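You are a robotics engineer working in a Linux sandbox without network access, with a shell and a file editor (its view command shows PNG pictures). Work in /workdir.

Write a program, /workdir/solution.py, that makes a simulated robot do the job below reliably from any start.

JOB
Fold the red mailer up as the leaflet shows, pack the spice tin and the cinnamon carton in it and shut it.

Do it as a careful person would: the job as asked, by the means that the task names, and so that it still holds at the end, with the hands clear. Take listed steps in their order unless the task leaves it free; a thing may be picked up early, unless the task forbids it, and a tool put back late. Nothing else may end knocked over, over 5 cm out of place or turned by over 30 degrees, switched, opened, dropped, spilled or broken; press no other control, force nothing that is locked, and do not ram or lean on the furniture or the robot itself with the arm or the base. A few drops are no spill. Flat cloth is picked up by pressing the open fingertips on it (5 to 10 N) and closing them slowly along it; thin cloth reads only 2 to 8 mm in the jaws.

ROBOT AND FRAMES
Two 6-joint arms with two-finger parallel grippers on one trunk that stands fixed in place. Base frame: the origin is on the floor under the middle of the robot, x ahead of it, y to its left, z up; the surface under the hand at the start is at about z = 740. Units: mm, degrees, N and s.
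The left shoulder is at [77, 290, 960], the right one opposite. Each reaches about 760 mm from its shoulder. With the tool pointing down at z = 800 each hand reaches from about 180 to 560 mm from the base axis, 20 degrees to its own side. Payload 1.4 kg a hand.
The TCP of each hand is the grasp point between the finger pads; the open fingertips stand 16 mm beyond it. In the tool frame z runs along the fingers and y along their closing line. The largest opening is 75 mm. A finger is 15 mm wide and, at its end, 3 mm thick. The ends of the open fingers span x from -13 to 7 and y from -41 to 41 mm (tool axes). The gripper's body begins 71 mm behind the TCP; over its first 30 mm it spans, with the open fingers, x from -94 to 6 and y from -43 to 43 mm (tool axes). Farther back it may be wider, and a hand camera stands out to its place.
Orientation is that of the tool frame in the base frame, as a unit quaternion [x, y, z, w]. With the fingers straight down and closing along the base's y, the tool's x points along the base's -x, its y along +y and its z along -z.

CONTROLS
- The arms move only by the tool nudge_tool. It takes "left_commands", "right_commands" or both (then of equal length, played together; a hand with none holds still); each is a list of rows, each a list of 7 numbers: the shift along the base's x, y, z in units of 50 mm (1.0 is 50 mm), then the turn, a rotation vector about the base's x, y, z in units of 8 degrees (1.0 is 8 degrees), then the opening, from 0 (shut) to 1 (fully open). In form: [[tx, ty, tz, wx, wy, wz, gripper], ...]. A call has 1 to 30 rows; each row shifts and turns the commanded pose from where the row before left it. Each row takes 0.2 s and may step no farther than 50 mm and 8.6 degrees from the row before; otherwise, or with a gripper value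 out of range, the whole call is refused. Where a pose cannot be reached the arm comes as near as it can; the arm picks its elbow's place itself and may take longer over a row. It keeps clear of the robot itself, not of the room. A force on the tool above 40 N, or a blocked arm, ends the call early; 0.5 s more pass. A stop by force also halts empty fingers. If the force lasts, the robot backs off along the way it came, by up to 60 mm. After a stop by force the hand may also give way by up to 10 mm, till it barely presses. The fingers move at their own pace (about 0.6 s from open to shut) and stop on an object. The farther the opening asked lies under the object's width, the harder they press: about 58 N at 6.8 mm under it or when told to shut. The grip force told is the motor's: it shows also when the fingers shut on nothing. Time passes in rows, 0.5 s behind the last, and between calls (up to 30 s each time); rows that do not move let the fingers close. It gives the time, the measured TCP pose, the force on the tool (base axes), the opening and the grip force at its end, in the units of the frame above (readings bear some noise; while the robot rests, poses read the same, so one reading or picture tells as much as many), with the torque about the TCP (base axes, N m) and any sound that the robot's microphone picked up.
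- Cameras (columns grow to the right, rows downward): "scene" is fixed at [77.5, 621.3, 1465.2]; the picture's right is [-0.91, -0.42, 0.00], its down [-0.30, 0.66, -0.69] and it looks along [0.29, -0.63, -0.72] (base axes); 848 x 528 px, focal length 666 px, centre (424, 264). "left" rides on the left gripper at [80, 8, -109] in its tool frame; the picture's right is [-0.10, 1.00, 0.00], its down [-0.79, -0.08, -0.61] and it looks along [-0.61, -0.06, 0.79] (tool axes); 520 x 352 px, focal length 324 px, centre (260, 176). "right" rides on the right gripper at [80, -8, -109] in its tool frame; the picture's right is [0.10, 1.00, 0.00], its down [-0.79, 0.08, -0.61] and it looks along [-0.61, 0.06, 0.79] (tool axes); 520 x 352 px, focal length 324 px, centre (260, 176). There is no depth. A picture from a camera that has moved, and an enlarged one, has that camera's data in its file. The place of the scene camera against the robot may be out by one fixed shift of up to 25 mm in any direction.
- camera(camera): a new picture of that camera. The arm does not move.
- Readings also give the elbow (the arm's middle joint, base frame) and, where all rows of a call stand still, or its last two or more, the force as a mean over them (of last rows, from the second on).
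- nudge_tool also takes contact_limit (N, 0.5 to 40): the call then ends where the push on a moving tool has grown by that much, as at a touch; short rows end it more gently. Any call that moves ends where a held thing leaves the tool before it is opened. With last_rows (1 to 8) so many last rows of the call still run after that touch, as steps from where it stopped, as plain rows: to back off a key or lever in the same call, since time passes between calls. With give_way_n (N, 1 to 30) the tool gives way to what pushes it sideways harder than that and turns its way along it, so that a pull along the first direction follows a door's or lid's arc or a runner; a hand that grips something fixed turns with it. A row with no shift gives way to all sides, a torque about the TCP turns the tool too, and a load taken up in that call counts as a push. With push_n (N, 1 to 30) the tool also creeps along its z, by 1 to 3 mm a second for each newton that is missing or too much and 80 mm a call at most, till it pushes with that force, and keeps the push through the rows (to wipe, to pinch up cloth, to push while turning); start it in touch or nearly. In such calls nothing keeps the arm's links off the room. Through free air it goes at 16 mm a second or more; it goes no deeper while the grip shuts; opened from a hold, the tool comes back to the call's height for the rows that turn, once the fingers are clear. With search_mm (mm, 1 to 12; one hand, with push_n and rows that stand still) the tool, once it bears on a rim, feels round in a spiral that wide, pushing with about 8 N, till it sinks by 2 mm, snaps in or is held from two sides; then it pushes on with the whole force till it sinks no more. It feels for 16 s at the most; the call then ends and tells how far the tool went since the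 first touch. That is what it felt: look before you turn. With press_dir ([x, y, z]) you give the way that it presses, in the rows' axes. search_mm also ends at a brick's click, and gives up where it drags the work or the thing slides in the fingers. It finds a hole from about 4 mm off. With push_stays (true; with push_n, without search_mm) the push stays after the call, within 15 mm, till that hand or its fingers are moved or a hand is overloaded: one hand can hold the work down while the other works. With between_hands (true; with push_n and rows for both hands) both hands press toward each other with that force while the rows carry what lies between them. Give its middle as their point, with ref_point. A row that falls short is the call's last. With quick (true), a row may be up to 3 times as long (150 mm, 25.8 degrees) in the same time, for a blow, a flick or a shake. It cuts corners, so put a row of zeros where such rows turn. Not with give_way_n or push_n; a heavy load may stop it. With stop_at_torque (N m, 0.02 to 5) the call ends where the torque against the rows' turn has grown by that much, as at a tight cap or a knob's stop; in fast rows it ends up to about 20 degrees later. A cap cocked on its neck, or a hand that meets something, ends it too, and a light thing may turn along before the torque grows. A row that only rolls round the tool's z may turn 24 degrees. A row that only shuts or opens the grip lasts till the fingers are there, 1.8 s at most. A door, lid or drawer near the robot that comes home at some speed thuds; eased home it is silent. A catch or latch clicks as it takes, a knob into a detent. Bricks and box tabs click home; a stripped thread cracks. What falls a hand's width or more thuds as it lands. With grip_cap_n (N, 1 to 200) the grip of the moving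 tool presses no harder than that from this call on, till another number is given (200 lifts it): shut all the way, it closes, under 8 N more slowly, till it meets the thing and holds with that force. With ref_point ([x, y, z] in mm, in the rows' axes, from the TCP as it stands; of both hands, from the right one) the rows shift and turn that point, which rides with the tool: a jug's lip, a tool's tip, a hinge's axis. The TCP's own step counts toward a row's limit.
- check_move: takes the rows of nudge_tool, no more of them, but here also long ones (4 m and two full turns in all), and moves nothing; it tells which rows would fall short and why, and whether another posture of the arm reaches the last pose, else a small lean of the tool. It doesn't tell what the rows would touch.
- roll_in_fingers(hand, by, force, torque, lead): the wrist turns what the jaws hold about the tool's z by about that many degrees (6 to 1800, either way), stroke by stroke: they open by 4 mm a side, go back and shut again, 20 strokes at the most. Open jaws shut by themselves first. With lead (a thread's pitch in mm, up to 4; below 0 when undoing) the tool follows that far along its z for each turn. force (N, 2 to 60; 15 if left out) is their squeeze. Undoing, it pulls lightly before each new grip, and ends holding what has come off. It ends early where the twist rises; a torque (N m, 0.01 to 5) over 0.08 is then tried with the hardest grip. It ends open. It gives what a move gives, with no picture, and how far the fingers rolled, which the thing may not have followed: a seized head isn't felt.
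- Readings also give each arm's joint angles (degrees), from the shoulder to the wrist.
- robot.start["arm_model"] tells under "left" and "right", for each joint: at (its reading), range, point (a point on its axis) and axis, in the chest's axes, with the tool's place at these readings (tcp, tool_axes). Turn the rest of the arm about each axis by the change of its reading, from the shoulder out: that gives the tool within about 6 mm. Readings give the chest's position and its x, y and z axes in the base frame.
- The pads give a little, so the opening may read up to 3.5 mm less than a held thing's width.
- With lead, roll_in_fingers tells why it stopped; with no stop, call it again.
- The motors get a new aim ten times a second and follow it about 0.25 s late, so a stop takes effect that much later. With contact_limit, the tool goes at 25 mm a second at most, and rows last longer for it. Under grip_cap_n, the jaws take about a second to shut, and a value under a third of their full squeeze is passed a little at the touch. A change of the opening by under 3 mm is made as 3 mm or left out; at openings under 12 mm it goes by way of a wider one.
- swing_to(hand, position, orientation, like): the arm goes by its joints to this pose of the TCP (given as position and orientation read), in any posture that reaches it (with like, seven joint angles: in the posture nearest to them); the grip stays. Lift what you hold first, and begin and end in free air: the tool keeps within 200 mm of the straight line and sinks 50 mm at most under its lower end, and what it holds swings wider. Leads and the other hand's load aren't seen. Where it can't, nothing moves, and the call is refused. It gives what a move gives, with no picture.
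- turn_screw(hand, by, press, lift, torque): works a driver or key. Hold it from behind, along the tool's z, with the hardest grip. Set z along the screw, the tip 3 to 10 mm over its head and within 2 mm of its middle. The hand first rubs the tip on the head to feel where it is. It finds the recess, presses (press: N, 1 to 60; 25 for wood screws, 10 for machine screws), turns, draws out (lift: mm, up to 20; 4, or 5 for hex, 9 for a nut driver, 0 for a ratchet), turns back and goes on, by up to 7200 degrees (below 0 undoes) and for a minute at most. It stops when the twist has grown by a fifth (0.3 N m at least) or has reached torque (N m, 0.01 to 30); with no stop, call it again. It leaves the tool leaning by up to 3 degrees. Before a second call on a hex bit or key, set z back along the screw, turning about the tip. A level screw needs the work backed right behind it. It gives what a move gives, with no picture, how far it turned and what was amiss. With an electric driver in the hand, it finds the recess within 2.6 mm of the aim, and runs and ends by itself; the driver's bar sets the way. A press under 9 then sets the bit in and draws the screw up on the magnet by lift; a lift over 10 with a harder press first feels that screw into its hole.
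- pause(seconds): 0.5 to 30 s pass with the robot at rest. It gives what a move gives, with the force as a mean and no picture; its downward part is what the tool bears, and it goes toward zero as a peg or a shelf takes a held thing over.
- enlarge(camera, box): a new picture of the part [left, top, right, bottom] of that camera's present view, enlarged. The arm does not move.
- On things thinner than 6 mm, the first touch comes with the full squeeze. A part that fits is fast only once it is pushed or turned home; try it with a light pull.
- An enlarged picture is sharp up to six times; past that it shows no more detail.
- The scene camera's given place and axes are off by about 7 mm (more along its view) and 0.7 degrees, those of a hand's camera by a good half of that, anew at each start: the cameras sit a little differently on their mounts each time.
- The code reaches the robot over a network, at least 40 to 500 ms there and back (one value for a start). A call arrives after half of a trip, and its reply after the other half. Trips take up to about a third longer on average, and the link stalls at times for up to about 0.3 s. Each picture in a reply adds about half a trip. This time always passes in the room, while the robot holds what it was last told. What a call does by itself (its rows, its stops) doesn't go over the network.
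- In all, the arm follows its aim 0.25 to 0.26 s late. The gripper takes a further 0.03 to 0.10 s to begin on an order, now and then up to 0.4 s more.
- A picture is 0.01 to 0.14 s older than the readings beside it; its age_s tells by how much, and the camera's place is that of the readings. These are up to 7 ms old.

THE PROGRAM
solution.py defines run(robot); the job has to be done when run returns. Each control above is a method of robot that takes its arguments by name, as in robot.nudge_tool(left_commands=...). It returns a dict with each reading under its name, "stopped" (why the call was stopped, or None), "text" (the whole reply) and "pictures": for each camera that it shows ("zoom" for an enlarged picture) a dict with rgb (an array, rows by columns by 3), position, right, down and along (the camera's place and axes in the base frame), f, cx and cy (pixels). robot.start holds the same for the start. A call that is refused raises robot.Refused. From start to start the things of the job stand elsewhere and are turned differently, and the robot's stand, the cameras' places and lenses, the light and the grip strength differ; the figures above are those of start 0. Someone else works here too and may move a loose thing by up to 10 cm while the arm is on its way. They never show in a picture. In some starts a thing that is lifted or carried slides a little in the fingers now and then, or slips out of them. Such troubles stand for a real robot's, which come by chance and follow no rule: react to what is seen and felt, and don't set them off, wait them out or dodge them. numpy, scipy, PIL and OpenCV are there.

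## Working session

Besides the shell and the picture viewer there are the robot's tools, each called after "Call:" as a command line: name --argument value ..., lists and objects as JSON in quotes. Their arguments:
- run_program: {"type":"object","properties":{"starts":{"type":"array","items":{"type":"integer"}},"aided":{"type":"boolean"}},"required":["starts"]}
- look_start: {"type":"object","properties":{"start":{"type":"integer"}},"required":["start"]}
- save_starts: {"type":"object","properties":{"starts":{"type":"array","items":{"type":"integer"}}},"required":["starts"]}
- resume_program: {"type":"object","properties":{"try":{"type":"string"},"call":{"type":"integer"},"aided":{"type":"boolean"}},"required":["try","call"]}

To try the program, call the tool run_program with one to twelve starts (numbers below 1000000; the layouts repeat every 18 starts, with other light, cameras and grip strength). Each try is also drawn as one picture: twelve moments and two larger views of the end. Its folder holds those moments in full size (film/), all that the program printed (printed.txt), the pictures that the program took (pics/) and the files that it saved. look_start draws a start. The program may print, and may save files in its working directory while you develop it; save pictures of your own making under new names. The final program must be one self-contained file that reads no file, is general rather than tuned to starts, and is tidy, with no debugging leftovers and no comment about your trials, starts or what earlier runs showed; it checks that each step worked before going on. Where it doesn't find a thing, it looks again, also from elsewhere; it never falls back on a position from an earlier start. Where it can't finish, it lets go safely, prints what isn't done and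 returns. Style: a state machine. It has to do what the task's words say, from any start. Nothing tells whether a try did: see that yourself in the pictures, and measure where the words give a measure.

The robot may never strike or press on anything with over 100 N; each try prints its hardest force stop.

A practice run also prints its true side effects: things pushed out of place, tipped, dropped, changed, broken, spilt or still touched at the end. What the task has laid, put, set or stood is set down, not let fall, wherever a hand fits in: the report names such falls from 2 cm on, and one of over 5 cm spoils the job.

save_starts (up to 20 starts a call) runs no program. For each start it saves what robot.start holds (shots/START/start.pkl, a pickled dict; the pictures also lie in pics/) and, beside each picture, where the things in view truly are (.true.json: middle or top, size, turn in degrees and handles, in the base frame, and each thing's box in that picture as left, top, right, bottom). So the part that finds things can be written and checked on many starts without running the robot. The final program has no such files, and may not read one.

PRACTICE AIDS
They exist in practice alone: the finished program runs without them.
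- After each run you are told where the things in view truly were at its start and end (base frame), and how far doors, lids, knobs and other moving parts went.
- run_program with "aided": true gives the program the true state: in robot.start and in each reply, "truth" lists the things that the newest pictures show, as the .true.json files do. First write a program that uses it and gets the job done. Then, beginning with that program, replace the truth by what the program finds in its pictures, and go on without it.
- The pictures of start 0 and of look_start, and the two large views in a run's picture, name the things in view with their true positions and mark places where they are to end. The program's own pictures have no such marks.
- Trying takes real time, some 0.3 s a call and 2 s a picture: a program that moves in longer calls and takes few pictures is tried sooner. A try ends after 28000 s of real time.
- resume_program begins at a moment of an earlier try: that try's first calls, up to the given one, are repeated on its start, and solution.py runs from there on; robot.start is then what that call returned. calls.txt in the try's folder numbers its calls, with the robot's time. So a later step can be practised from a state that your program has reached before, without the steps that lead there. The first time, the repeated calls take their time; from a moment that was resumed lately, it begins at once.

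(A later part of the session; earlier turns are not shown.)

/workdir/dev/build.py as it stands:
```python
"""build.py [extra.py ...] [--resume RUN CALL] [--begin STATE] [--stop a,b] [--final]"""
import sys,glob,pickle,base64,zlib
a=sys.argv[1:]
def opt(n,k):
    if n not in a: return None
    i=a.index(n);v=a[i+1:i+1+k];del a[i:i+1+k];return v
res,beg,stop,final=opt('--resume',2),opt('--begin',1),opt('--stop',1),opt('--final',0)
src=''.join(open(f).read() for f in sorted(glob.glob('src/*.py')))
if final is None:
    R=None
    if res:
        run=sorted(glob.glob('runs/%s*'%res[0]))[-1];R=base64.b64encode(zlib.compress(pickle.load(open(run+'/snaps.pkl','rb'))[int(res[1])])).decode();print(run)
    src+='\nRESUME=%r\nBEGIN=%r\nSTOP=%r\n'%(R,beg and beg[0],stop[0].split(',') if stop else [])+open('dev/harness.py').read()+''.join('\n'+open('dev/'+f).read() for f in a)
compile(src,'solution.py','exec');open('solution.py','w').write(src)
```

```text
truly, at the end (base frame, mm): red mailer left wall top middle [400.0, 76.0, 807.0], turned to 88.7 degrees (shut 90.0, open 0.0); red mailer right wall top middle [393.0, -114.0, 806.0], turned to 90.6 degrees (shut 90.0, open 0.0); red mailer left lid wing middle [400.0, 65.0, 780.0], turned to 95.5 degrees (shut 90.0, open 0.0); red mailer left outer wall middle [400.0, 79.0, 774.0], turned to 89.6 degrees (shut 90.0, open 0.0); red mailer left inner wall middle [400.0, 72.0, 775.0], turned to 90.7 degrees (shut 90.0, open 0.0); red mailer right lid wing middle [394.0, -104.0, 780.0], turned to 95.5 degrees (shut 90.0, open 0.0); red mailer right outer wall middle [393.0, -118.0, 774.0], turned to 89.6 degrees (shut 90.0, open 0.0); red mailer right inner wall middle [393.0, -111.0, 774.0], turned to 88.8 degrees (shut 90.0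, open 0.0); red mailer lid middle [396.0, -19.0, 804.0], turned to 91.1 degrees (shut 90.0, open 0.0); red mailer back wall middle [454.0, -21.0, 774.0], turned to 91.2 degrees (shut 90.0, open 0.0); red mailer tuck flap middle [340.0, -17.0, 773.0], turned to 88.5 degrees (shut 90.0, open 0.0); red mailer front wall middle [337.0, -17.0, 774.0], turned to 89.2 degrees (shut 90.0, open 0.0); leaflet middle [729.0, -88.0, 873.0], turned -91.0 degrees
truly, parts that move: red mailer right back ear turns from 90 (shut) to 0 (open) degrees: 0 at the start, -31.9 to 152.2 on the way, 89.5 at the end; red mailer right lid wing turns from 90 (shut) to 0 (open) degrees: 0 at the start, 0 to 164.7 on the way, 95.5 at the end; red mailer right wall top turns from 90 (shut) to 0 (open) degrees: 0 at the start, 0 to 98.4 on the way, 90.6 at the end; red mailer right inner wall turns from 90 (shut) to 0 (open) degrees: 0 at the start, -0.1 to 105.4 on the way, 88.8 at the end; red mailer right outer wall turns from 90 (shut) to 0 (open) degrees: -0 at the start, -0 to 90.4 on the way, 89.6 at the end; red mailer back wall turns from 90 (shut) to 0 (open) degrees: -0 at the start, -0.1 to 149.7 on the way, 91.2 at the end; red mailer lid turns from 90 (shut) to 0 (open) degrees: -0 at the start, -4.5 to 91.2 on the way, 91.1 at the end; red mailer right front ear turns from 90 (shut) to 0 (open) degrees: -0 at the start, -5 to 158.8 on the way, 89.5 at the end
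@367 The mailer is folded, packed and shut.
again {'centre': 3, 'pack_tight': 3}

start 218: the program ran to its end; ended at 862 s after 393 calls; force stops 0; side effects: none; picture: runs/099_start218/film.png
truly, at the start (base frame, mm): red mailer middle [276.0, 40.0, 741.0], turned -69.0 degrees; spice tin middle [394.0, 360.0, 750.0], turned -165.0 degrees; red mailer inside top [280.0, 42.0, 743.0], turned -69.0 degrees; cinnamon carton middle [405.0, -292.0, 750.0], turned 107.0 degrees; red mailer right wall top middle [336.0, -116.0, 741.0], turned to 0.0 degrees (shut 90.0, open 0.0); red mailer right outer wall middle [323.0, -82.0, 741.0], turned to -0.0 degrees (shut 90.0, open 0.0); red mailer right inner wall middle [349.0, -148.0, 741.0], turned to 0.0 degrees (shut 90.0, open 0.0); red mailer right front ear middle [235.0, -105.0, 741.0], turned to -0.0 degrees (shut 90.0, open 0.0); red mailer right back ear middle [404.0, -41.0, 741.0], turned to 0.0 degrees (shut 90.0, open 0.0); red mailer front wall middle [191.0, 7.0, 741.0], turned to 0.0 degrees (shut 90.0, open 0.0); red mailer back wall middle [362.0, 73.0, 741.0], turned to -0.0 degrees (shut 90.0, open 0.0); red mailer right lid wing middle [486.0, 2.0, 741.0], turned to 0.0 degrees (shut 90.0, open 0.0); red mailer lid middle [446.0, 105.0, 741.0], turned to -0.0 degrees (shut 90.0, open 0.0); red mailer left front ear middle [148.0, 121.0, 741.0], turned to -0.0 degrees (shut 90.0, open 0.0); red mailer left outer wall middle [229.0, 162.0, 741.0], turned to -0.0 degrees (shut 90.0, open 0.0); red mailer left back ear middle [317.0, 186.0, 741.0], turned to 0.0 degrees (shut 90.0, open 0.0)
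truly, at the end (base frame, mm): red mailer middle [383.0, -3.0, 741.0], turned -91.0 degrees; red mailer left wall top middle [385.0, 92.0, 807.0], turned to 89.3 degrees (shut 90.0, open 0.0); red mailer right wall top middle [381.0, -98.0, 807.0], turned to 89.7 degrees (shut 90.0, open 0.0); red mailer left lid wing middle [386.0, 82.0, 780.0], turned to 94.4 degrees (shut 90.0, open 0.0); red mailer left outer wall middle [386.0, 95.0, 774.0], turned to 89.6 degrees (shut 90.0, open 0.0); red mailer left inner wall middle [385.0, 88.0, 775.0], turned to 90.0 degrees (shut 90.0, open 0.0); red mailer right lid wing middle [382.0, -88.0, 780.0], turned to 94.7 degrees (shut 90.0, open 0.0); red mailer right outer wall middle [381.0, -102.0, 774.0], turned to 89.6 degrees (shut 90.0, open 0.0); red mailer right inner wall middle [381.0, -95.0, 775.0], turned to 89.6 degrees (shut 90.0, open 0.0); red mailer lid middle [383.0, -3.0, 804.0], turned to 91.0 degrees (shut 90.0, open 0.0); red mailer back wall middle [442.0, -5.0, 774.0], turned to 91.2 degrees (shut 90.0, open 0.0); red mailer tuck flap middle [327.0, -2.0, 773.0], turned to 88.6 degrees (shut 90.0, open 0.0); red mailer front wall middle [324.0, -2.0, 774.0], turned to 89.2 degrees (shut 90.0, open 0.0); leaflet middle [731.0, 50.0, 873.0], turned -90.0 degrees
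truly, parts that move: red mailer right wall top turns from 90 (shut) to 0 (open) degrees: 0 at the start, -0.7 to 99.6 on the way, 89.7 at the end; red mailer right outer wall turns from 90 (shut) to 0 (open) degrees: -0 at the start, -0.1 to 90.4 on the way, 89.6 at the end; red mailer right inner wall turns from 90 (shut) to 0 (open) degrees: 0 at the start, 0 to 109 on the way, 89.6 at the end; red mailer right front ear turns from 90 (shut) to 0 (open) degrees: -0 at the start, -0 to 154.3 on the way, 89.5 at the end; red mailer right back ear turns from 90 (shut) to 0 (open) degrees: 0 at the start, -24.4 to 148 on the way, 89.5 at the end; red mailer front wall turns from 90 (shut) to 0 (open) degrees: 0 at the start, 0 to 102.3 on the way, 89.2 at the end; red mailer back wall turns from 90 (shut) to 0 (open) degrees: -0 at the start, -0.1 to 146.5 on the way, 91.2 at the end; red mailer right lid wing turns from 90 (shut) to 0 (open) degrees: 0 at the start, 0 to 164.3 on the way, 94.7 at the end
@393 The mailer is folded, packed and shut.
again {'centre': 3, 'crease_back': 2}

start 219: the program ran to its end; ended at 880 s after 395 calls; force stops 0; side effects: none; picture: runs/099_start219/film.png
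truly, at the start (base frame, mm): red mailer middle [373.0, 64.0, 741.0], turned -92.0 degrees; spice tin middle [556.0, 281.0, 750.0], turned -125.0 degrees; red mailer inside top [377.0, 64.0, 743.0], turned -92.0 degrees; cinnamon carton middle [507.0, -248.0, 750.0], turned 164.0 degrees; red mailer right wall top middle [366.0, -103.0, 741.0], turned to 0.0 degrees (shut 90.0, open 0.0); red mailer right outer wall middle [368.0, -67.0, 741.0], turned to -0.0 degrees (shut 90.0, open 0.0); red mailer right front ear middle [278.0, -53.0, 741.0], turned to -0.0 degrees (shut 90.0, open 0.0); red mailer right inner wall middle [365.0, -138.0, 741.0], turned to 0.0 degrees (shut 90.0, open 0.0); red mailer right back ear middle [458.0, -61.0, 741.0], turned to 0.0 degrees (shut 90.0, open 0.0); red mailer front wall middle [282.0, 68.0, 741.0], turned to 0.0 degrees (shut 90.0, open 0.0); red mailer back wall middle [465.0, 60.0, 741.0], turned to -0.0 degrees (shut 90.0, open 0.0); red mailer right lid wing middle [550.0, -55.0, 741.0], turned to 0.0 degrees (shut 90.0, open 0.0); red mailer lid middle [555.0, 56.0, 741.0], turned to -0.0 degrees (shut 90.0, open 0.0); red mailer left front ear middle [288.0, 189.0, 741.0], turned to -0.0 degrees (shut 90.0, open 0.0); red mailer left outer wall middle [379.0, 195.0, 741.0], turned to -0.0 degrees (shut 90.0, open 0.0); red mailer left inner wall middle [382.0, 266.0, 741.0], turned to 0.0 degrees (shut 90.0, open 0.0)
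truly, at the end (base frame, mm): red mailer left wall top middle [394.0, 91.0, 807.0], turned to 88.0 degrees (shut 90.0, open 0.0); red mailer right wall top middle [390.0, -99.0, 807.0], turned to 90.1 degrees (shut 90.0, open 0.0); red mailer left lid wing middle [394.0, 81.0, 780.0], turned to 94.6 degrees (shut 90.0, open 0.0); red mailer right lid wing middle [391.0, -89.0, 780.0], turned to 94.7 degrees (shut 90.0, open 0.0); red mailer left outer wall middle [394.0, 95.0, 774.0], turned to 89.6 degrees (shut 90.0, open 0.0); red mailer right outer wall middle [390.0, -102.0, 774.0], turned to 89.6 degrees (shut 90.0, open 0.0); red mailer left inner wall middle [394.0, 87.0, 775.0], turned to 91.4 degrees (shut 90.0, open 0.0); red mailer right inner wall middle [390.0, -95.0, 775.0], turned to 89.3 degrees (shut 90.0, open 0.0); red mailer lid middle [392.0, -4.0, 804.0], turned to 91.2 degrees (shut 90.0, open 0.0); red mailer back wall middle [450.0, -5.0, 774.0], turned to 91.1 degrees (shut 90.0, open 0.0); red mailer tuck flap middle [335.0, -3.0, 773.0], turned to 88.4 degrees (shut 90.0, open 0.0); red mailer front wall middle [332.0, -3.0, 774.0], turned to 89.2 degrees (shut 90.0, open 0.0); leaflet middle [778.0, 53.0, 873.0], turned -90.0 degrees
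truly, parts that move: red mailer right wall top turns from 90 (shut) to 0 (open) degrees: 0 at the start, -0.7 to 99.5 on the way, 90.1 at the end; red mailer right outer wall turns from 90 (shut) to 0 (open) degrees: -0 at the start, -0.1 to 90.4 on the way, 89.6 at the end; red mailer right front ear turns from 90 (shut) to 0 (open) degrees: -0 at the start, -0 to 160.8 on the way, 89.5 at the end; red mailer right inner wall turns from 90 (shut) to 0 (open) degrees: 0 at the start, 0 to 108.9 on the way, 89.3 at the end; red mailer right back ear turns from 90 (shut) to 0 (open) degrees: 0 at the start, -21.5 to 145.9 on the way, 89.5 at the end; red mailer front wall turns from 90 (shut) to 0 (open) degrees: 0 at the start, 0 to 103.3 on the way, 89.2 at the end; red mailer back wall turns from 90 (shut) to 0 (open) degrees: -0 at the start, -0.1 to 145.4 on the way, 91.1 at the end; red mailer right lid wing turns from 90 (shut) to 0 (open) degrees: 0 at the start, 0 to 95.9 on the way, 94.7 at the end
@395 The mailer is folded, packed and shut.
again {'centre': 4, 'bend_back': 2, 'crease_back': 3, 'left_wall': 2}

start 220: the program ran to its end; ended at 876 s after 357 calls; force stops 0; side effects: none; picture: runs/099_start220/film.png
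truly, at the start (base frame, mm): red mailer middle [432.0, 31.0, 741.0], turned -79.0 degrees; spice tin middle [591.0, 270.0, 750.0], turned 146.0 degrees; red mailer inside top [436.0, 32.0, 743.0], turned -79.0 degrees; cinnamon carton middle [561.0, -371.0, 750.0], turned 145.0 degrees; red mailer right front ear middle [367.0, -105.0, 741.0], turned to -0.0 degrees (shut 90.0, open 0.0); red mailer front wall middle [343.0, 14.0, 741.0], turned to 0.0 degrees (shut 90.0, open 0.0); red mailer right outer wall middle [457.0, -98.0, 741.0], turned to -0.0 degrees (shut 90.0, open 0.0); red mailer right wall top middle [464.0, -133.0, 741.0], turned to 0.0 degrees (shut 90.0, open 0.0); red mailer right inner wall middle [471.0, -168.0, 741.0], turned to 0.0 degrees (shut 90.0, open 0.0); red mailer right back ear middle [544.0, -71.0, 741.0], turned to 0.0 degrees (shut 90.0, open 0.0); red mailer left front ear middle [321.0, 133.0, 741.0], turned to -0.0 degrees (shut 90.0, open 0.0); red mailer back wall middle [522.0, 48.0, 741.0], turned to -0.0 degrees (shut 90.0, open 0.0); red mailer left inner wall middle [394.0, 229.0, 741.0], turned to 0.0 degrees (shut 90.0, open 0.0); red mailer left outer wall middle [407.0, 159.0, 741.0], turned to -0.0 degrees (shut 90.0, open 0.0); red mailer left wall top middle [401.0, 195.0, 741.0], turned to 0.0 degrees (shut 90.0, open 0.0); red mailer right lid wing middle [632.0, -44.0, 741.0], turned to 0.0 degrees (shut 90.0, open 0.0)
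truly, at the end (base frame, mm): red mailer left wall top middle [396.0, 83.0, 807.0], turned to 89.1 degrees (shut 90.0, open 0.0); red mailer right wall top middle [393.0, -107.0, 806.0], turned to 91.6 degrees (shut 90.0, open 0.0); red mailer left lid wing middle [397.0, 73.0, 780.0], turned to 95.5 degrees (shut 90.0, open 0.0); red mailer left outer wall middle [396.0, 87.0, 774.0], turned to 89.6 degrees (shut 90.0, open 0.0); red mailer left inner wall middle [396.0, 80.0, 775.0], turned to 90.3 degrees (shut 90.0, open 0.0); red mailer right lid wing middle [394.0, -96.0, 780.0], turned to 95.5 degrees (shut 90.0, open 0.0); red mailer right outer wall middle [393.0, -110.0, 774.0], turned to 89.6 degrees (shut 90.0, open 0.0); red mailer right inner wall middle [393.0, -103.0, 774.0], turned to 87.8 degrees (shut 90.0, open 0.0); red mailer lid middle [395.0, -12.0, 804.0], turned to 91.3 degrees (shut 90.0, open 0.0); red mailer back wall middle [453.0, -13.0, 774.0], turned to 91.0 degrees (shut 90.0, open 0.0); red mailer tuck flap middle [338.0, -11.0, 773.0], turned to 88.3 degrees (shut 90.0, open 0.0); red mailer front wall middle [335.0, -11.0, 774.0], turned to 89.3 degrees (shut 90.0, open 0.0)
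truly, parts that move: red mailer right front ear turns from 90 (shut) to 0 (open) degrees: -0 at the start, -2.7 to 161 on the way, 89.5 at the end; red mailer front wall turns from 90 (shut) to 0 (open) degrees: 0 at the start, 0 to 102.9 on the way, 89.3 at the end; red mailer right outer wall turns from 90 (shut) to 0 (open) degrees: -0 at the start, -0.1 to 90.4 on the way, 89.6 at the end; red mailer right wall top turns from 90 (shut) to 0 (open) degrees: 0 at the start, -0.6 to 99 on the way, 91.6 at the end; red mailer right inner wall turns from 90 (shut) to 0 (open) degrees: 0 at the start, 0 to 105.6 on the way, 87.8 at the end; red mailer right back ear turns from 90 (shut) to 0 (open) degrees: 0 at the start, -23.8 to 143.3 on the way, 89.5 at the end; red mailer left front ear turns from 90 (shut) to 0 (open) degrees: -0 at the start, -0 to 154.6 on the way, 89.5 at the end; red mailer back wall turns from 90 (shut) to 0 (open) degrees: -0 at the start, -0.1 to 146.2 on the way, 91 at the end
@357 The mailer is folded, packed and shut.

start 221: the program ran to its end; ended at 844 s after 376 calls; force stops 0; side effects: none; picture: runs/099_start221/film.png
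truly, at the start (base frame, mm): red mailer middle [308.0, 68.0, 741.0], turned -106.0 degrees; spice tin middle [349.0, 380.0, 750.0], turned -50.0 degrees; red mailer inside top [312.0, 67.0, 743.0], turned -106.0 degrees; cinnamon carton middle [338.0, -305.0, 750.0], turned -141.0 degrees; red mailer left outer wall middle [344.0, 194.0, 741.0], turned to -0.0 degrees (shut 90.0, open 0.0); red mailer left wall top middle [353.0, 229.0, 741.0], turned to 0.0 degrees (shut 90.0, open 0.0); red mailer right back ear middle [362.0, -73.0, 741.0], turned to 0.0 degrees (shut 90.0, open 0.0); red mailer left inner wall middle [363.0, 263.0, 741.0], turned to 0.0 degrees (shut 90.0, open 0.0); red mailer right wall top middle [262.0, -92.0, 741.0], turned to 0.0 degrees (shut 90.0, open 0.0); red mailer right inner wall middle [253.0, -126.0, 741.0], turned to 0.0 degrees (shut 90.0, open 0.0); red mailer right outer wall middle [272.0, -58.0, 741.0], turned to -0.0 degrees (shut 90.0, open 0.0); red mailer left front ear middle [254.0, 210.0, 741.0], turned to -0.0 degrees (shut 90.0, open 0.0); red mailer left back ear middle [428.0, 161.0, 741.0], turned to 0.0 degrees (shut 90.0, open 0.0); red mailer right lid wing middle [453.0, -88.0, 741.0], turned to 0.0 degrees (shut 90.0, open 0.0); red mailer right front ear middle [188.0, -24.0, 741.0], turned to -0.0 degrees (shut 90.0, open 0.0); red mailer front wall middle [220.0, 93.0, 741.0], turned to 0.0 degrees (shut 90.0, open 0.0)
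truly, at the end (base frame, mm): red mailer left wall top middle [385.0, 92.0, 807.0], turned to 89.3 degrees (shut 90.0, open 0.0); red mailer right wall top middle [390.0, -98.0, 807.0], turned to 90.2 degrees (shut 90.0, open 0.0); red mailer left lid wing middle [386.0, 81.0, 780.0], turned to 95.4 degrees (shut 90.0, open 0.0); red mailer left outer wall middle [385.0, 95.0, 774.0], turned to 89.6 degrees (shut 90.0, open 0.0); red mailer left inner wall middle [385.0, 88.0, 775.0], turned to 90.1 degrees (shut 90.0, open 0.0); red mailer right lid wing middle [390.0, -88.0, 780.0], turned to 95.4 degrees (shut 90.0, open 0.0); red mailer right outer wall middle [390.0, -102.0, 774.0], turned to 89.6 degrees (shut 90.0, open 0.0); red mailer right inner wall middle [390.0, -95.0, 774.0], turned to 89.2 degrees (shut 90.0, open 0.0); red mailer lid middle [388.0, -3.0, 804.0], turned to 91.1 degrees (shut 90.0, open 0.0); red mailer back wall middle [446.0, -2.0, 774.0], turned to 91.2 degrees (shut 90.0, open 0.0); red mailer tuck flap middle [331.0, -5.0, 773.0], turned to 88.5 degrees (shut 90.0, open 0.0); red mailer front wall middle [328.0, -5.0, 774.0], turned to 89.2 degrees (shut 90.0, open 0.0); leaflet middle [731.0, 50.0, 873.0], turned -90.0 degrees
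truly, parts that move: red mailer left outer wall turns from 90 (shut) to 0 (open) degrees: -0 at the start, -0 to 90.6 on the way, 89.6 at the end; red mailer left wall top turns from 90 (shut) to 0 (open) degrees: 0 at the start, -0.7 to 98.3 on the way, 89.3 at the end; red mailer right back ear turns from 90 (shut) to 0 (open) degrees: 0 at the start, -19.5 to 147.2 on the way, 89.5 at the end; red mailer left inner wall turns from 90 (shut) to 0 (open) degrees: 0 at the start, 0 to 108.7 on the way, 90.1 at the end; red mailer right wall top turns from 90 (shut) to 0 (open) degrees: 0 at the start, 0 to 99.7 on the way, 90.2 at the end; red mailer right inner wall turns from 90 (shut) to 0 (open) degrees: 0 at the start, 0 to 108.9 on the way, 89.2 at the end; red mailer right outer wall turns from 90 (shut) to 0 (open) degrees: -0 at the start, -0 to 90.4 on the way, 89.6 at the end; red mailer left front ear turns from 90 (shut) to 0 (open) degrees: -0 at the start, -0 to 160.7 on the way, 89.5 at the end
@376 The mailer is folded, packed and shut.
again {'centre': 5, 'bend_back': 2, 'crease_back': 3}

start 222: the program ran to its end; ended at 840 s after 383 calls; force stops 0; side effects: none; picture: runs/099_start222/film.png
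truly, at the start (base frame, mm): red mailer middle [307.0, 46.0, 741.0], turned -106.0 degrees; spice tin middle [516.0, 295.0, 750.0], turned 108.0 degrees; red mailer inside top [311.0, 45.0, 743.0], turned -106.0 degrees; cinnamon carton middle [410.0, -252.0, 750.0], turned -167.0 degrees; red mailer right wall top middle [261.0, -114.0, 741.0], turned to 0.0 degrees (shut 90.0, open 0.0); red mailer right outer wall middle [271.0, -80.0, 741.0], turned to -0.0 degrees (shut 90.0, open 0.0); red mailer right back ear middle [360.0, -96.0, 741.0], turned to 0.0 degrees (shut 90.0, open 0.0); red mailer right inner wall middle [251.0, -148.0, 741.0], turned to 0.0 degrees (shut 90.0, open 0.0); red mailer right lid wing middle [451.0, -111.0, 741.0], turned to 0.0 degrees (shut 90.0, open 0.0); red mailer right front ear middle [187.0, -46.0, 741.0], turned to -0.0 degrees (shut 90.0, open 0.0); red mailer back wall middle [395.0, 21.0, 741.0], turned to -0.0 degrees (shut 90.0, open 0.0); red mailer lid middle [481.0, -4.0, 741.0], turned to -0.0 degrees (shut 90.0, open 0.0); red mailer front wall middle [219.0, 71.0, 741.0], turned to 0.0 degrees (shut 90.0, open 0.0); red mailer tuck flap middle [564.0, -28.0, 741.0], turned to -0.0 degrees (shut 90.0, open 0.0); red mailer left inner wall middle [363.0, 240.0, 741.0], turned to 0.0 degrees (shut 90.0, open 0.0); red mailer left back ear middle [427.0, 137.0, 741.0], turned to 0.0 degrees (shut 90.0, open 0.0)
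truly, at the end (base frame, mm): red mailer left wall top middle [397.0, 80.0, 807.0], turned to 90.1 degrees (shut 90.0, open 0.0); red mailer right wall top middle [389.0, -110.0, 806.0], turned to 91.3 degrees (shut 90.0, open 0.0); red mailer left lid wing middle [397.0, 69.0, 780.0], turned to 95.4 degrees (shut 90.0, open 0.0); red mailer left outer wall middle [397.0, 83.0, 774.0], turned to 89.6 degrees (shut 90.0, open 0.0); red mailer right lid wing middle [390.0, -99.0, 780.0], turned to 96.7 degrees (shut 90.0, open 0.0); red mailer left inner wall middle [397.0, 76.0, 775.0], turned to 89.3 degrees (shut 90.0, open 0.0); red mailer right outer wall middle [389.0, -114.0, 774.0], turned to 89.6 degrees (shut 90.0, open 0.0); red mailer right inner wall middle [389.0, -107.0, 774.0], turned to 88.0 degrees (shut 90.0, open 0.0); red mailer lid middle [393.0, -15.0, 804.0], turned to 91.2 degrees (shut 90.0, open 0.0); red mailer back wall middle [451.0, -18.0, 774.0], turned to 91.1 degrees (shut 90.0, open 0.0); red mailer tuck flap middle [337.0, -13.0, 773.0], turned to 88.4 degrees (shut 90.0, open 0.0); red mailer front wall middle [334.0, -13.0, 774.0], turned to 89.3 degrees (shut 90.0, open 0.0); leaflet middle [731.0, 0.0, 873.0], turned -90.0 degrees
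truly, parts that move: red mailer right wall top turns from 90 (shut) to 0 (open) degrees: 0 at the start, 0 to 99.5 on the way, 91.3 at the end; red mailer right outer wall turns from 90 (shut) to 0 (open) degrees: -0 at the start, -0 to 90.4 on the way, 89.6 at the end; red mailer right back ear turns from 90 (shut) to 0 (open) degrees: 0 at the start, -24.5 to 154.2 on the way, 89.5 at the end; red mailer right inner wall turns from 90 (shut) to 0 (open) degrees: 0 at the start, 0 to 105 on the way, 88 at the end; red mailer right lid wing turns from 90 (shut) to 0 (open) degrees: 0 at the start, 0 to 166.7 on the way, 96.7 at the end; red mailer right front ear turns from 90 (shut) to 0 (open) degrees: -0 at the start, -2.6 to 161 on the way, 89.5 at the end; red mailer back wall turns from 90 (shut) to 0 (open) degrees: -0 at the start, -0 to 147.4 on the way, 91.1 at the end; red mailer lid turns from 90 (shut) to 0 (open) degrees: -0 at the start, -6 to 91.2 on the way, 91.2 at the end
@224 Could not pack the spice tin: the spice tin is not in the jaws
@383 The mailer is folded, packed and shut.
again {'centre': 5, 'bend_back': 2, 'crease_back': 3, 'pack_tin': 4}

start 227: the program ran to its end; ended at 790 s after 379 calls; force stops 0; side effects: none; picture: runs/099_start227/film.png
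truly, at the start (base frame, mm): red mailer middle [355.0, 100.0, 741.0], turned -99.0 degrees; red mailer inside top [359.0, 100.0, 743.0], turned -99.0 degrees; cinnamon carton middle [456.0, -301.0, 750.0], turned 80.0 degrees; red mailer left inner wall middle [388.0, 300.0, 741.0], turned to 0.0 degrees (shut 90.0, open 0.0); red mailer left wall top middle [382.0, 265.0, 741.0], turned to 0.0 degrees (shut 90.0, open 0.0); red mailer left front ear middle [286.0, 235.0, 741.0], turned to -0.0 degrees (shut 90.0, open 0.0); red mailer left outer wall middle [377.0, 230.0, 741.0], turned to -0.0 degrees (shut 90.0, open 0.0); red mailer right inner wall middle [322.0, -99.0, 741.0], turned to 0.0 degrees (shut 90.0, open 0.0); red mailer right wall top middle [328.0, -64.0, 741.0], turned to 0.0 degrees (shut 90.0, open 0.0); red mailer left back ear middle [464.0, 205.0, 741.0], turned to 0.0 degrees (shut 90.0, open 0.0)
truly, at the end (base frame, mm): red mailer left wall top middle [366.0, 94.0, 807.0], turned to 88.9 degrees (shut 90.0, open 0.0); red mailer right wall top middle [351.0, -96.0, 806.0], turned to 90.5 degrees (shut 90.0, open 0.0); red mailer left lid wing middle [365.0, 84.0, 780.0], turned to 95.3 degrees (shut 90.0, open 0.0); red mailer left outer wall middle [366.0, 97.0, 774.0], turned to 89.6 degrees (shut 90.0, open 0.0); red mailer left inner wall middle [365.0, 90.0, 775.0], turned to 90.5 degrees (shut 90.0, open 0.0); red mailer right lid wing middle [353.0, -86.0, 780.0], turned to 94.6 degrees (shut 90.0, open 0.0); red mailer right outer wall middle [351.0, -99.0, 774.0], turned to 89.6 degrees (shut 90.0, open 0.0); red mailer right inner wall middle [351.0, -92.0, 774.0], turned to 88.8 degrees (shut 90.0, open 0.0); red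 mailer lid middle [359.0, -1.0, 804.0], turned to 91.0 degrees (shut 90.0, open 0.0); red mailer back wall middle [417.0, -5.0, 774.0], turned to 91.2 degrees (shut 90.0, open 0.0); red mailer tuck flap middle [302.0, 4.0, 773.0], turned to 88.6 degrees (shut 90.0, open 0.0); red mailer front wall middle [299.0, 4.0, 774.0], turned to 89.2 degrees (shut 90.0, open 0.0); leaflet middle [778.0, 120.0, 873.0], turned -89.0 degrees
truly, parts that move: red mailer left inner wall turns from 90 (shut) to 0 (open) degrees: 0 at the start, -0.1 to 110.5 on the way, 90.5 at the end; red mailer left wall top turns from 90 (shut) to 0 (open) degrees: 0 at the start, 0 to 97 on the way, 88.9 at the end; red mailer left front ear turns from 90 (shut) to 0 (open) degrees: -0 at the start, -0 to 156.3 on the way, 89.5 at the end; red mailer left outer wall turns from 90 (shut) to 0 (open) degrees: -0 at the start, -0 to 90.4 on the way, 89.6 at the end; red mailer right inner wall turns from 90 (shut) to 0 (open) degrees: 0 at the start, 0 to 109.6 on the way, 88.8 at the end; red mailer right wall top turns from 90 (shut) to 0 (open) degrees: 0 at the start, -0.6 to 99.4 on the way, 90.5 at the end; red mailer left back ear turns from 90 (shut) to 0 (open) degrees: 0 at the start, -21.3 to 147.9 on the way, 89.5 at the end; red mailer front wall turns from 90 (shut) to 0 (open) degrees: 0 at the start, 0 to 103.7 on the way, 89.2 at the end
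@23 Could not clear the way to the bench: a move ended early: stopped in row 1 (right hand): the held thing left the tool; the commanded pose is now the m
@24 Could not let go as planned: the cinnamon carton is not in the jaws
@221 Could not pack the spice tin: a move ended early: stopped in row 1 (left hand): the held thing left the tool; the commanded pose is now the measured o
@379 The mailer is folded, packed and shut.
again {'clear_way': 2, 'pack_tin': 4}
```

```bash
cd /workdir && cp /tmp/final_096.py solution.py; for r in 216 222 227; do echo == $r; grep -n -B3 -A3 "stopped\|!!! Could" runs/099_start$r/trace.txt | cut -c1-210 | grep -v "fit \|^--$" | head -42; done
```

```text
== 216
50- 32  37.0 settle l:[192 112   2] lag[ 3  0 -1] F[-3  1 13] w75 T[39  4  6] [329 -13 741 10 t0] 
51- 33  38.0 settle l:[192 112   2] lag[2 1 1] F[-3  1 13] w75 T[17 -3  4] [329 -13 742 10 t0] 
52- 34  39.0 settle l:[191 111   2] lag[3 2 1] F[-3  2 13] w75 T[-42  -4 -10] [329 -13 742 10 t0] 
53: 35  40.9 prise l:[193 111   4] lag[0 0 0] F[-2  3  2] w67 <stopped:stopped in row 7 (left hand): the force on the tool passed its limit at 40 > <stops so far:1, the hardest at 40 N> <stopped in row 7 (left:
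54- 36  41.7 prise r:[ -13 -129  150] lag[1 1 0] F[-2 -1  0] w75 <stops so far:1, the hardest at 40 N> [330 -11 742 9 t0] 
55- 37  44.6 prise l:[192 108  13] lag[ 2 -2  3] F[-1  4 18] w54 <stops so far:1, the hardest at 40 N> [330 -12 742 9 t0] LLW=23
56- 38  46.5 prise l:[193 120  13] lag[ 1 -8 -2] F[ 4 -2  8] w74 <stops so far:1, the hardest at 40 N> [330 -12 742 9 t0] LLW=6
307-238 516.3 take r:[  39 -406   11] lag[ 1 -3  0] F[-3  1  2] w75 <stops so far:1, the hardest at 40 N> [400 18 741 2 t0] carton[ 390 -331  750  -64    0]
308-239 522.7 take r:[  37 -406    9] lag[ 3 -2  2] F[0 1 0] w1 <stops so far:1, the hardest at 40 N> [400 18 741 2 t0] 
309-240 523.9 take r:[  40 -407   31] lag[ 0 -1  2] F[-1 -1 -1] w1 <stops so far:1, the hardest at 40 N> [400 18 741 2 t0] 
310:!!! Could not pack the cinnamon carton: the cinnamon carton is not in the jaws
311---- pack_carton @240
312-241 525.6 let_go l:[  0 338 165] lag[ 2 -1 -1] F[-1  0 -2] w74 <stops so far:1, the hardest at 40 N> [400 18 741 2 t0] 
313-242 527.2 let_go l:[  4 342 258] lag[-2  0 -5] F[-4 -2 -2] w74 <stops so far:1, the hardest at 40 N> [400 18 741 2 t0] 
341-260 551.4 put_in l:[  1 334 161] lag[-1  1 -1] F[-1 -1  1] w74 <stops so far:1, the hardest at 40 N> [400 18 741 2 t0] 
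342-261 553.5 take r:[ -26 -349   11] lag[0 0 0] F[0 1 1] w75 <stops so far:1, the hardest at 40 N> [400 18 741 2 t0] 
343-262 557.7 take r:[ -27 -349    9] lag[2 0 2] F[0 0 1] w43 <stops so far:1, the hardest at 40 N> [400 18 741 2 t0] 
344:263 560.5 take r:[ -26 -349   33] lag[0 0 0] F[ 2  1 -1] w16 <stopped:stopped in row 3 (right hand): the held thing left the tool; the commanded > <stops so far:1, the hardest at 40 N> <stopped in row 3 (ri
345:!!! Could not pack the cinnamon carton: a move ended early: stopped in row 3 (right hand): the held thing left the tool; the commanded pose is now the measured one
346---- pack_carton @263
347-264 562.1 let_go l:[  0 334 161] lag[0 0 0] F[-1  0  0] w74 <stops so far:1, the hardest at 40 N> [400 18 741 2 t0] 
348-265 563.8 let_go l:[  1 338 251] lag[-1  1 -1] F[-2 -1 -2] w74 <stops so far:1, the hardest at 40 N> [400 18 741 2 t0] 
== 222
299-222 530.1 take l:[130 295  10] lag[0 0 1] F[-1  1  1] w75 [389 0 741 1 t0] tin[445 273 750 108   0]
300-223 535.7 take l:[129 295   9] lag[0 0 2] F[-4  0  1] w0 [389 0 741 1 t0] 
301-224 537.0 take l:[131 295  29] lag[-1  0  4] F[ 3  0 -2] w0 [389 0 741 1 t0] 
302:!!! Could not pack the spice tin: the spice tin is not in the jaws
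303---- pack_tin @224
304-225 539.0 let_go l:[136 296  35] lag[-5 -1 -6] F[-3  0 -1] w14 [389 0 741 1 t0] 
305-226 541.6 let_go l:[131 312 184] lag[-4 -1  3] F[-5  0 -2] w14 [389 0 741 1 t0] 
== 227
32- 20  23.8 take r:[ 161 -380   11] lag[1 0 0] F[0 0 2] w43 [355 100 741 -9 t0] 
33- 21  25.1 take r:[ 160 -381   30] lag[2 0 3] F[ 0 -1 -2] w43 [355 100 741 -9 t0] carton[ 454 -301  769   80    0]
34- 22  26.6 clear_way r:[ 205 -393   26] lag[1 0 1] F[-7  0  0] w44 [355 100 741 -9 t0] carton[ 497 -320  765   50    0]
35: 23  27.2 set_down r:[ 207 -394   26] lag[0 0 0] F[-1  0  1] w38 <stopped:stopped in row 1 (right hand): the held thing left the tool; the commanded > <stopped in row 1 (righ:the held thing left the tool; th
36:!!! Could not clear the way to the bench: a move ended early: stopped in row 1 (right hand): the held thing left the tool; the commanded pose is now the measured one
37---- clear_way @23
38- 24  30.3 put_back r:[ 162 -381   25] lag[ 0  1 -2] F[0 0 1] w0 [355 100 741 -9 t0] 
39:!!! Could not let go as planned: the cinnamon carton is not in the jaws
40- 25  32.0 let_go l:[-61 221 218] lag[0 0 0] F[1 0 0] w75 [355 100 741 -9 t0] 
41- 26  34.1 let_go r:[ 161 -382   24] lag[1 0 1] F[ 0 -1  2] w14 [355 100 741 -9 t0] 
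42- 27  36.6 let_go r:[ 163 -398  180] lag[-1  0  3] F[ 0  0 -1] w14 [355 100 741 -9 t0] 
284-218 492.2 take l:[186 375  13] lag[ 1 -3 -2] F[-7 -1  1] w75 [386 9 741 -1 t0] 
285-219 495.9 take l:[187 374  13] lag[ 0 -2 -2] F[-4 -1  1] w51 [386 9 741 -1 t0] tin[583 375 750 147   0]
286-220 497.2 take l:[181 373  25] lag[ 6 -1  8] F[ 0  0 -2] w52 [386 9 741 -1 t0] tin[574 374 752 146   3]
287:221 498.2 put_in l:[183 373  33] lag[0 0 0] F[-7 -1  0] w36 <stopped:stopped in row 1 (left hand): the held thing left the tool; the commanded p> <stopped in row 1 (left:the held thing left the tool; the co
288:!!! Could not pack the spice tin: a move ended early: stopped in row 1 (left hand): the held thing left the tool; the commanded pose is now the measured one
289---- pack_tin @221
290-222 500.3 let_go l:[183 374  34] lag[ 0 -1 -2] F[-5 -1  1] w51 [386 9 741 -1 t0] 
291-223 502.8 let_go l:[164 388 187] lag[-2  0  1] F[-8 -3 -4] w51 [386 9 741 -1 t0] 
```

```bash
cd /workdir && for r in runs/099_* runs/094_*; do echo -n "${r#runs/} "; grep "fit " $r/trace.txt | tail -1 | grep -o " [lt]=[0-9]*" | tr '\n' ' '; echo; done; cat src/b_wares.py; sed -n 1,40p src/a_geometry.py
```

```text
099_start212  l=88  t=88 
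099_start213  l=87  t=88 
099_start214  l=88  t=88 
099_start215  l=88  t=85 
099_start216  l=88  t=88 
099_start217  l=88  t=88 
099_start218  l=88  t=88 
099_start219  l=88  t=88 
099_start220  l=88  t=88 
099_start221  l=88  t=88 
099_start222  l=88  t=88 
099_start227  l=88  t=88 
094_start127  l=88  t=88 
094_start128  l=88  t=88 
094_start129 
094_start131  l=88  t=88 
094_start132  l=88  t=88 
094_start137  l=87  t=88 
094_start140  l=88  t=88 
094_start142  l=89  t=88 
094_start143  l=88  t=88 
094_start146  l=88  t=88 
094_start148  l=88  t=88 
094_start154  l=87  t=89 


# ---------------------------------------------------------------- the tin and the carton

def greenness(rgb):
    return (rgb[..., 1] - rgb[..., 0]) / (rgb[..., 1] + rgb[..., 0] + 14)


def yellowness(rgb):
    return (rgb[..., :2].min(-1) - rgb[..., 2]) / (rgb[..., 1] + rgb[..., 2] + 14)


class Ware:
    """A flat pack with a coloured rim. Its place is x, y and the heading of its long side.

    The levels tell how far its tint lies above the table's, at least and at best: on the table, and in the mailer.
    """

    THICK = 20.0
    SPOKES = np.array([(cos(a), sin(a)) for a in range(0, 360, 10)]).T

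    def __init__(self, name, length, width, chamfer, tint, levels):
        self.name, self.length, self.width, self.tint, self.levels = name, length, width, tint, levels
        half = [(length / 2, width / 2 - chamfer), (length / 2 - chamfer, width / 2)]
        self.outline = np.array(mirrored(half + [(-u, v) for u, v in half[::-1]]))

    def solid(self, place, floor=0.0):
        return apply(pose((*place[:2], TABLE + floor), rot(Z, place[2])), slab(self.outline, 0, self.THICK))

    def clearance(self, place, rectangles):
        rim = self.solid(place)[0]
        rim = np.vstack([rim, (rim + np.roll(rim, 1, 0)) / 2])
        return min((abs(apply(inv(T), rim)[:, :2] - middle) - half).max(1).min() for T, middle, half in rectangles)

    def patches(self, view, inside):
        """The pixels of each patch in the picture that has this pack's colour and about its size."""
        tint, (weak, strong) = self.tint(view.smooth), self.levels[inside]
        tint = tint - np.percentile(tint[view.card < 0], 85)
        tinted = cv2.morphologyEx(np.uint8(tint > weak), cv2.MORPH_CLOSE, np.ones((5, 5)))
        count, labels = cv2.connectedComponents(tinted)
        for label in np.flatnonzero(np.bincount(labels[tint > strong], minlength=count) > 25):
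            pixels = np.argwhere(labels == label)[:, ::-1] + 0.5
            sides = cv2.minAreaRect(np.float32(view.on_level(pixels, TABLE + self.THICK)[:, :2]))[1]
            if 0.45 < max(sides) / self.length < 1.7 and min(sides) > 12:
                yield pixels

    def match(self, view, pixels, floor):
        """The place where the pack's outline fits this patch best, and the mean misfit in mm."""
        middle, _, heading = cv2.minAreaRect(np.float32(view.on_level(pixels, TABLE + floor + 0.7 * self.THICK)[:, :2]))
        reach = (pixels @ self.SPOKES).max(0)
        scale = np.linalg.norm(vec(*middle, TABLE) - view.pose[:3, 3]) / view.f

        def misfit(place):
            return scale * ((view.pixel(self.solid(place, floor).reshape(-1, 3)) @ self.SPOKES).max(0) - reach)

        best = min((least_squares(misfit, (*middle, heading + turn), loss="soft_l1") for turn in (0, 90)),
                   key=lambda fit: fit.cost)
        return best.x, abs(best.fun).mean()

    def sight(self, view, inside=False):
        """The best match in the picture; with a great misfit the pack is partly hidden."""
        matches = [self.match(view, pixels, CARD * inside) for pixels in self.patches(view, inside)]
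        return min(matches, key=lambda match: match[1], default=(None, np.inf))


CARTON = Ware("cinnamon carton", 110, 44, 1, greenness, ((0.06, 0.11), (-0.13, 0.07)))
TIN = Ware("spice tin", 85, 52, 3, yellowness, ((0.12, 0.22), (0.24, 0.32)))
WARES = (CARTON, TIN)
"""Folds the flat red mailer into a box, packs the spice tin and the cinnamon carton in it and shuts it.

A model of the mailer's panels is fitted to the pictures; one filter keeps the mailer's place, its crease angles and the
arms' errors. The soft arms exert a force by aiming beyond where they are to be. `Job` is the state machine.
"""

import copy
import re
from collections import Counter
from functools import partial

import cv2
import numpy as np
from scipy.optimize import least_squares
from scipy.spatial.transform import Rotation

# ---------------------------------------------------------------- geometry (mm, degrees)

X, Y, Z = np.eye(3)
TABLE = 740.0
HANDS = ("left", "right")
SIGN = {"left": 1, "right": -1}
OTHER = {"left": "right", "right": "left"}


def vec(*values):
    return np.array(values, float)


def unit(v):
    return np.asarray(v, float) / np.linalg.norm(v)


def sin(degrees):
    return np.sin(np.radians(degrees))


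def cos(degrees):
    return np.cos(np.radians(degrees))
```

```bash
cd /workdir && python3 dev/build.py
```

```text
(no output)
```

Call:
run_program --starts '[223,224,225,226,228,229,230,231,232,233,234,235]' --aided true

```text
start 223: the program ran to its end; ended at 754 s after 394 calls; force stops 1, the hardest at 40 N; side effects: none; picture: runs/100_start223/film.png
truly, at the start (base frame, mm): red mailer middle [309.0, 7.0, 741.0], turned -110.0 degrees; spice tin middle [447.0, 279.0, 750.0], turned 23.0 degrees; red mailer inside top [313.0, 6.0, 743.0], turned -110.0 degrees; cinnamon carton middle [341.0, -311.0, 750.0], turned 76.0 degrees; red mailer right outer wall middle [264.0, -115.0, 741.0], turned to -0.0 degrees (shut 90.0, open 0.0); red mailer left front ear middle [267.0, 152.0, 741.0], turned to -0.0 degrees (shut 90.0, open 0.0); red mailer right wall top middle [252.0, -149.0, 741.0], turned to 0.0 degrees (shut 90.0, open 0.0); red mailer left outer wall middle [355.0, 130.0, 741.0], turned to -0.0 degrees (shut 90.0, open 0.0); red mailer left wall top middle [367.0, 164.0, 741.0], turned to 0.0 degrees (shut 90.0, open 0.0); red mailer right front ear middle [183.0, -75.0, 741.0], turned to -0.0 degrees (shut 90.0, open 0.0); red mailer right inner wall middle [240.0, -182.0, 741.0], turned to 0.0 degrees (shut 90.0, open 0.0); red mailer left inner wall middle [379.0, 197.0, 741.0], turned to 0.0 degrees (shut 90.0, open 0.0); red mailer right back ear middle [352.0, -137.0, 741.0], turned to 0.0 degrees (shut 90.0, open 0.0); red mailer front wall middle [224.0, 39.0, 741.0], turned to 0.0 degrees (shut 90.0, open 0.0); red mailer left back ear middle [436.0, 90.0, 741.0], turned to 0.0 degrees (shut 90.0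, open 0.0); red mailer back wall middle [396.0, -24.0, 741.0], turned to -0.0 degrees (shut 90.0, open 0.0)
truly, at the end (base frame, mm): red mailer left wall top middle [396.0, 83.0, 807.0], turned to 89.7 degrees (shut 90.0, open 0.0); red mailer right wall top middle [390.0, -107.0, 807.0], turned to 89.4 degrees (shut 90.0, open 0.0); red mailer left lid wing middle [397.0, 72.0, 780.0], turned to 95.4 degrees (shut 90.0, open 0.0); red mailer left outer wall middle [396.0, 86.0, 774.0], turned to 89.6 degrees (shut 90.0, open 0.0); red mailer left inner wall middle [396.0, 79.0, 775.0], turned to 89.7 degrees (shut 90.0, open 0.0); red mailer right lid wing middle [391.0, -98.0, 780.0], turned to 92.6 degrees (shut 90.0, open 0.0); red mailer right outer wall middle [390.0, -111.0, 774.0], turned to 89.6 degrees (shut 90.0, open 0.0); red mailer right inner wall middle [390.0, -104.0, 775.0], turned to 89.9 degrees (shut 90.0, open 0.0); red mailer lid middle [393.0, -12.0, 804.0], turned to 91.1 degrees (shut 90.0, open 0.0); red mailer back wall middle [451.0, -14.0, 774.0], turned to 91.2 degrees (shut 90.0, open 0.0); red mailer tuck flap middle [337.0, -10.0, 773.0], turned to 88.5 degrees (shut 90.0, open 0.0); red mailer front wall middle [334.0, -10.0, 774.0], turned to 89.2 degrees (shut 90.0, open 0.0); leaflet middle [731.0, -17.0, 873.0], turned -90.0 degrees
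truly, parts that move: red mailer right outer wall turns from 90 (shut) to 0 (open) degrees: -0 at the start, -0 to 90.4 on the way, 89.6 at the end; red mailer left front ear turns from 90 (shut) to 0 (open) degrees: -0 at the start, -0 to 159.2 on the way, 89.5 at the end; red mailer right wall top turns from 90 (shut) to 0 (open) degrees: 0 at the start, 0 to 98.3 on the way, 89.4 at the end; red mailer left outer wall turns from 90 (shut) to 0 (open) degrees: -0 at the start, -0 to 90.5 on the way, 89.6 at the end; red mailer left wall top turns from 90 (shut) to 0 (open) degrees: 0 at the start, -0.7 to 98.7 on the way, 89.7 at the end; red mailer right front ear turns from 90 (shut) to 0 (open) degrees: -0 at the start, -0 to 147.8 on the way, 89.5 at the end; red mailer right inner wall turns from 90 (shut) to 0 (open) degrees: 0 at the start, -0.1 to 106.9 on the way, 89.9 at the end; red mailer left inner wall turns from 90 (shut) to 0 (open) degrees: 0 at the start, 0 to 108 on the way, 89.7 at the end
@36 Could not clear the way to the bench: a finger came down on the spice tin
@394 The mailer is folded, packed and shut.
again {'clear_way': 2, 'centre': 3}

start 224: the program ran to its end; ended at 831 s after 382 calls; force stops 0; side effects: none; picture: runs/100_start224/film.png
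truly, at the start (base frame, mm): red mailer middle [352.0, -23.0, 741.0], turned -55.0 degrees; spice tin middle [304.0, 250.0, 750.0], turned -39.0 degrees; red mailer inside top [355.0, -21.0, 743.0], turned -55.0 degrees; cinnamon carton middle [360.0, -345.0, 750.0], turned -44.0 degrees; red mailer right front ear middle [348.0, -174.0, 741.0], turned to -0.0 degrees (shut 90.0, open 0.0); red mailer left outer wall middle [277.0, 84.0, 741.0], turned to -0.0 degrees (shut 90.0, open 0.0); red mailer left back ear middle [356.0, 128.0, 741.0], turned to 0.0 degrees (shut 90.0, open 0.0); red mailer left wall top middle [256.0, 114.0, 741.0], turned to 0.0 degrees (shut 90.0, open 0.0); red mailer right outer wall middle [427.0, -130.0, 741.0], turned to -0.0 degrees (shut 90.0, open 0.0); red mailer right wall top middle [448.0, -159.0, 741.0], turned to 0.0 degrees (shut 90.0, open 0.0); red mailer left inner wall middle [236.0, 143.0, 741.0], turned to 0.0 degrees (shut 90.0, open 0.0); red mailer back wall middle [427.0, 30.0, 741.0], turned to -0.0 degrees (shut 90.0, open 0.0); red mailer right inner wall middle [468.0, -188.0, 741.0], turned to 0.0 degrees (shut 90.0, open 0.0); red mailer front wall middle [277.0, -75.0, 741.0], turned to 0.0 degrees (shut 90.0, open 0.0); red mailer left front ear middle [209.0, 25.0, 741.0], turned to -0.0 degrees (shut 90.0, open 0.0); red mailer left lid wing middle [437.0, 173.0, 741.0], turned to 0.0 degrees (shut 90.0, open 0.0)
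truly, at the end (base frame, mm): red mailer left wall top middle [405.0, 83.0, 807.0], turned to 88.7 degrees (shut 90.0, open 0.0); red mailer right wall top middle [405.0, -107.0, 807.0], turned to 90.0 degrees (shut 90.0, open 0.0); red mailer left lid wing middle [406.0, 73.0, 780.0], turned to 95.0 degrees (shut 90.0, open 0.0); red mailer left outer wall middle [405.0, 86.0, 774.0], turned to 89.6 degrees (shut 90.0, open 0.0); red mailer left inner wall middle [405.0, 79.0, 775.0], turned to 90.6 degrees (shut 90.0, open 0.0); red mailer right lid wing middle [405.0, -97.0, 780.0], turned to 95.1 degrees (shut 90.0, open 0.0); red mailer right outer wall middle [405.0, -111.0, 774.0], turned to 89.6 degrees (shut 90.0, open 0.0); red mailer right inner wall middle [405.0, -104.0, 775.0], turned to 89.4 degrees (shut 90.0, open 0.0); red mailer lid middle [405.0, -12.0, 804.0], turned to 91.2 degrees (shut 90.0, open 0.0); red mailer back wall middle [463.0, -12.0, 774.0], turned to 91.1 degrees (shut 90.0, open 0.0); red mailer front wall middle [345.0, -12.0, 774.0], turned to 89.3 degrees (shut 90.0, open 0.0); red mailer tuck flap middle [348.0, -12.0, 773.0], turned to 88.4 degrees (shut 90.0, open 0.0); leaflet middle [781.0, -50.0, 873.0], turned -90.0 degrees
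truly, parts that move: red mailer right front ear turns from 90 (shut) to 0 (open) degrees: -0 at the start, -0 to 153.4 on the way, 89.5 at the end; red mailer left outer wall turns from 90 (shut) to 0 (open) degrees: -0 at the start, -0 to 90.4 on the way, 89.6 at the end; red mailer left back ear turns from 90 (shut) to 0 (open) degrees: 0 at the start, -33.6 to 150.9 on the way, 89.5 at the end; red mailer left wall top turns from 90 (shut) to 0 (open) degrees: 0 at the start, 0 to 97.6 on the way, 88.7 at the end; red mailer right outer wall turns from 90 (shut) to 0 (open) degrees: -0 at the start, -0.9 to 90.4 on the way, 89.6 at the end; red mailer right wall top turns from 90 (shut) to 0 (open) degrees: 0 at the start, -0.6 to 98.2 on the way, 90 at the end; red mailer left inner wall turns from 90 (shut) to 0 (open) degrees: 0 at the start, 0 to 109.7 on the way, 90.6 at the end; red mailer back wall turns from 90 (shut) to 0 (open) degrees: -0 at the start, -0.1 to 150.1 on the way, 91.1 at the end
@242 Could not pack the cinnamon carton: the cinnamon carton is not in the jaws
@382 The mailer is folded, packed and shut.
again {'centre': 3, 'pack_carton': 3}

start 225: the program ran to its end; ended at 783 s after 397 calls; force stops 0; side effects: none; picture: runs/100_start225/film.png
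truly, at the start (base frame, mm): red mailer middle [291.0, 43.0, 741.0], turned -97.0 degrees; spice tin middle [266.0, 325.0, 750.0], turned 164.0 degrees; red mailer inside top [295.0, 42.0, 743.0], turned -97.0 degrees; cinnamon carton middle [524.0, -256.0, 750.0], turned -109.0 degrees; red mailer left wall top middle [312.0, 209.0, 741.0], turned to 0.0 degrees (shut 90.0, open 0.0); red mailer left outer wall middle [307.0, 173.0, 741.0], turned to -0.0 degrees (shut 90.0, open 0.0); red mailer left inner wall middle [316.0, 244.0, 741.0], turned to 0.0 degrees (shut 90.0, open 0.0); red mailer left back ear middle [395.0, 152.0, 741.0], turned to 0.0 degrees (shut 90.0, open 0.0); red mailer left front ear middle [217.0, 175.0, 741.0], turned to -0.0 degrees (shut 90.0, open 0.0); red mailer left lid wing middle [485.0, 130.0, 741.0], turned to 0.0 degrees (shut 90.0, open 0.0); red mailer right outer wall middle [274.0, -87.0, 741.0], turned to -0.0 degrees (shut 90.0, open 0.0); red mailer right wall top middle [270.0, -123.0, 741.0], turned to 0.0 degrees (shut 90.0, open 0.0); red mailer back wall middle [382.0, 31.0, 741.0], turned to -0.0 degrees (shut 90.0, open 0.0); red mailer right inner wall middle [265.0, -158.0, 741.0], turned to 0.0 degrees (shut 90.0, open 0.0); red mailer right front ear middle [186.0, -66.0, 741.0], turned to -0.0 degrees (shut 90.0, open 0.0); red mailer right back ear middle [365.0, -89.0, 741.0], turned to 0.0 degrees (shut 90.0, open 0.0)
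truly, at the end (base frame, mm): red mailer left wall top middle [391.0, 92.0, 807.0], turned to 88.7 degrees (shut 90.0, open 0.0); red mailer right wall top middle [392.0, -98.0, 807.0], turned to 90.1 degrees (shut 90.0, open 0.0); red mailer left lid wing middle [392.0, 82.0, 780.0], turned to 95.2 degrees (shut 90.0, open 0.0); red mailer left outer wall middle [391.0, 96.0, 774.0], turned to 89.6 degrees (shut 90.0, open 0.0); red mailer left inner wall middle [391.0, 89.0, 775.0], turned to 90.7 degrees (shut 90.0, open 0.0); red mailer right lid wing middle [393.0, -88.0, 780.0], turned to 95.2 degrees (shut 90.0, open 0.0); red mailer right outer wall middle [392.0, -101.0, 774.0], turned to 89.6 degrees (shut 90.0, open 0.0); red mailer right inner wall middle [392.0, -94.0, 775.0], turned to 89.2 degrees (shut 90.0, open 0.0); red mailer lid middle [392.0, -3.0, 804.0], turned to 91.1 degrees (shut 90.0, open 0.0); red mailer back wall middle [450.0, -2.0, 774.0], turned to 91.2 degrees (shut 90.0, open 0.0); red mailer tuck flap middle [335.0, -3.0, 773.0], turned to 88.5 degrees (shut 90.0, open 0.0); red mailer front wall middle [332.0, -3.0, 774.0], turned to 89.2 degrees (shut 90.0, open 0.0); leaflet middle [731.0, 0.0, 873.0], turned -90.0 degrees
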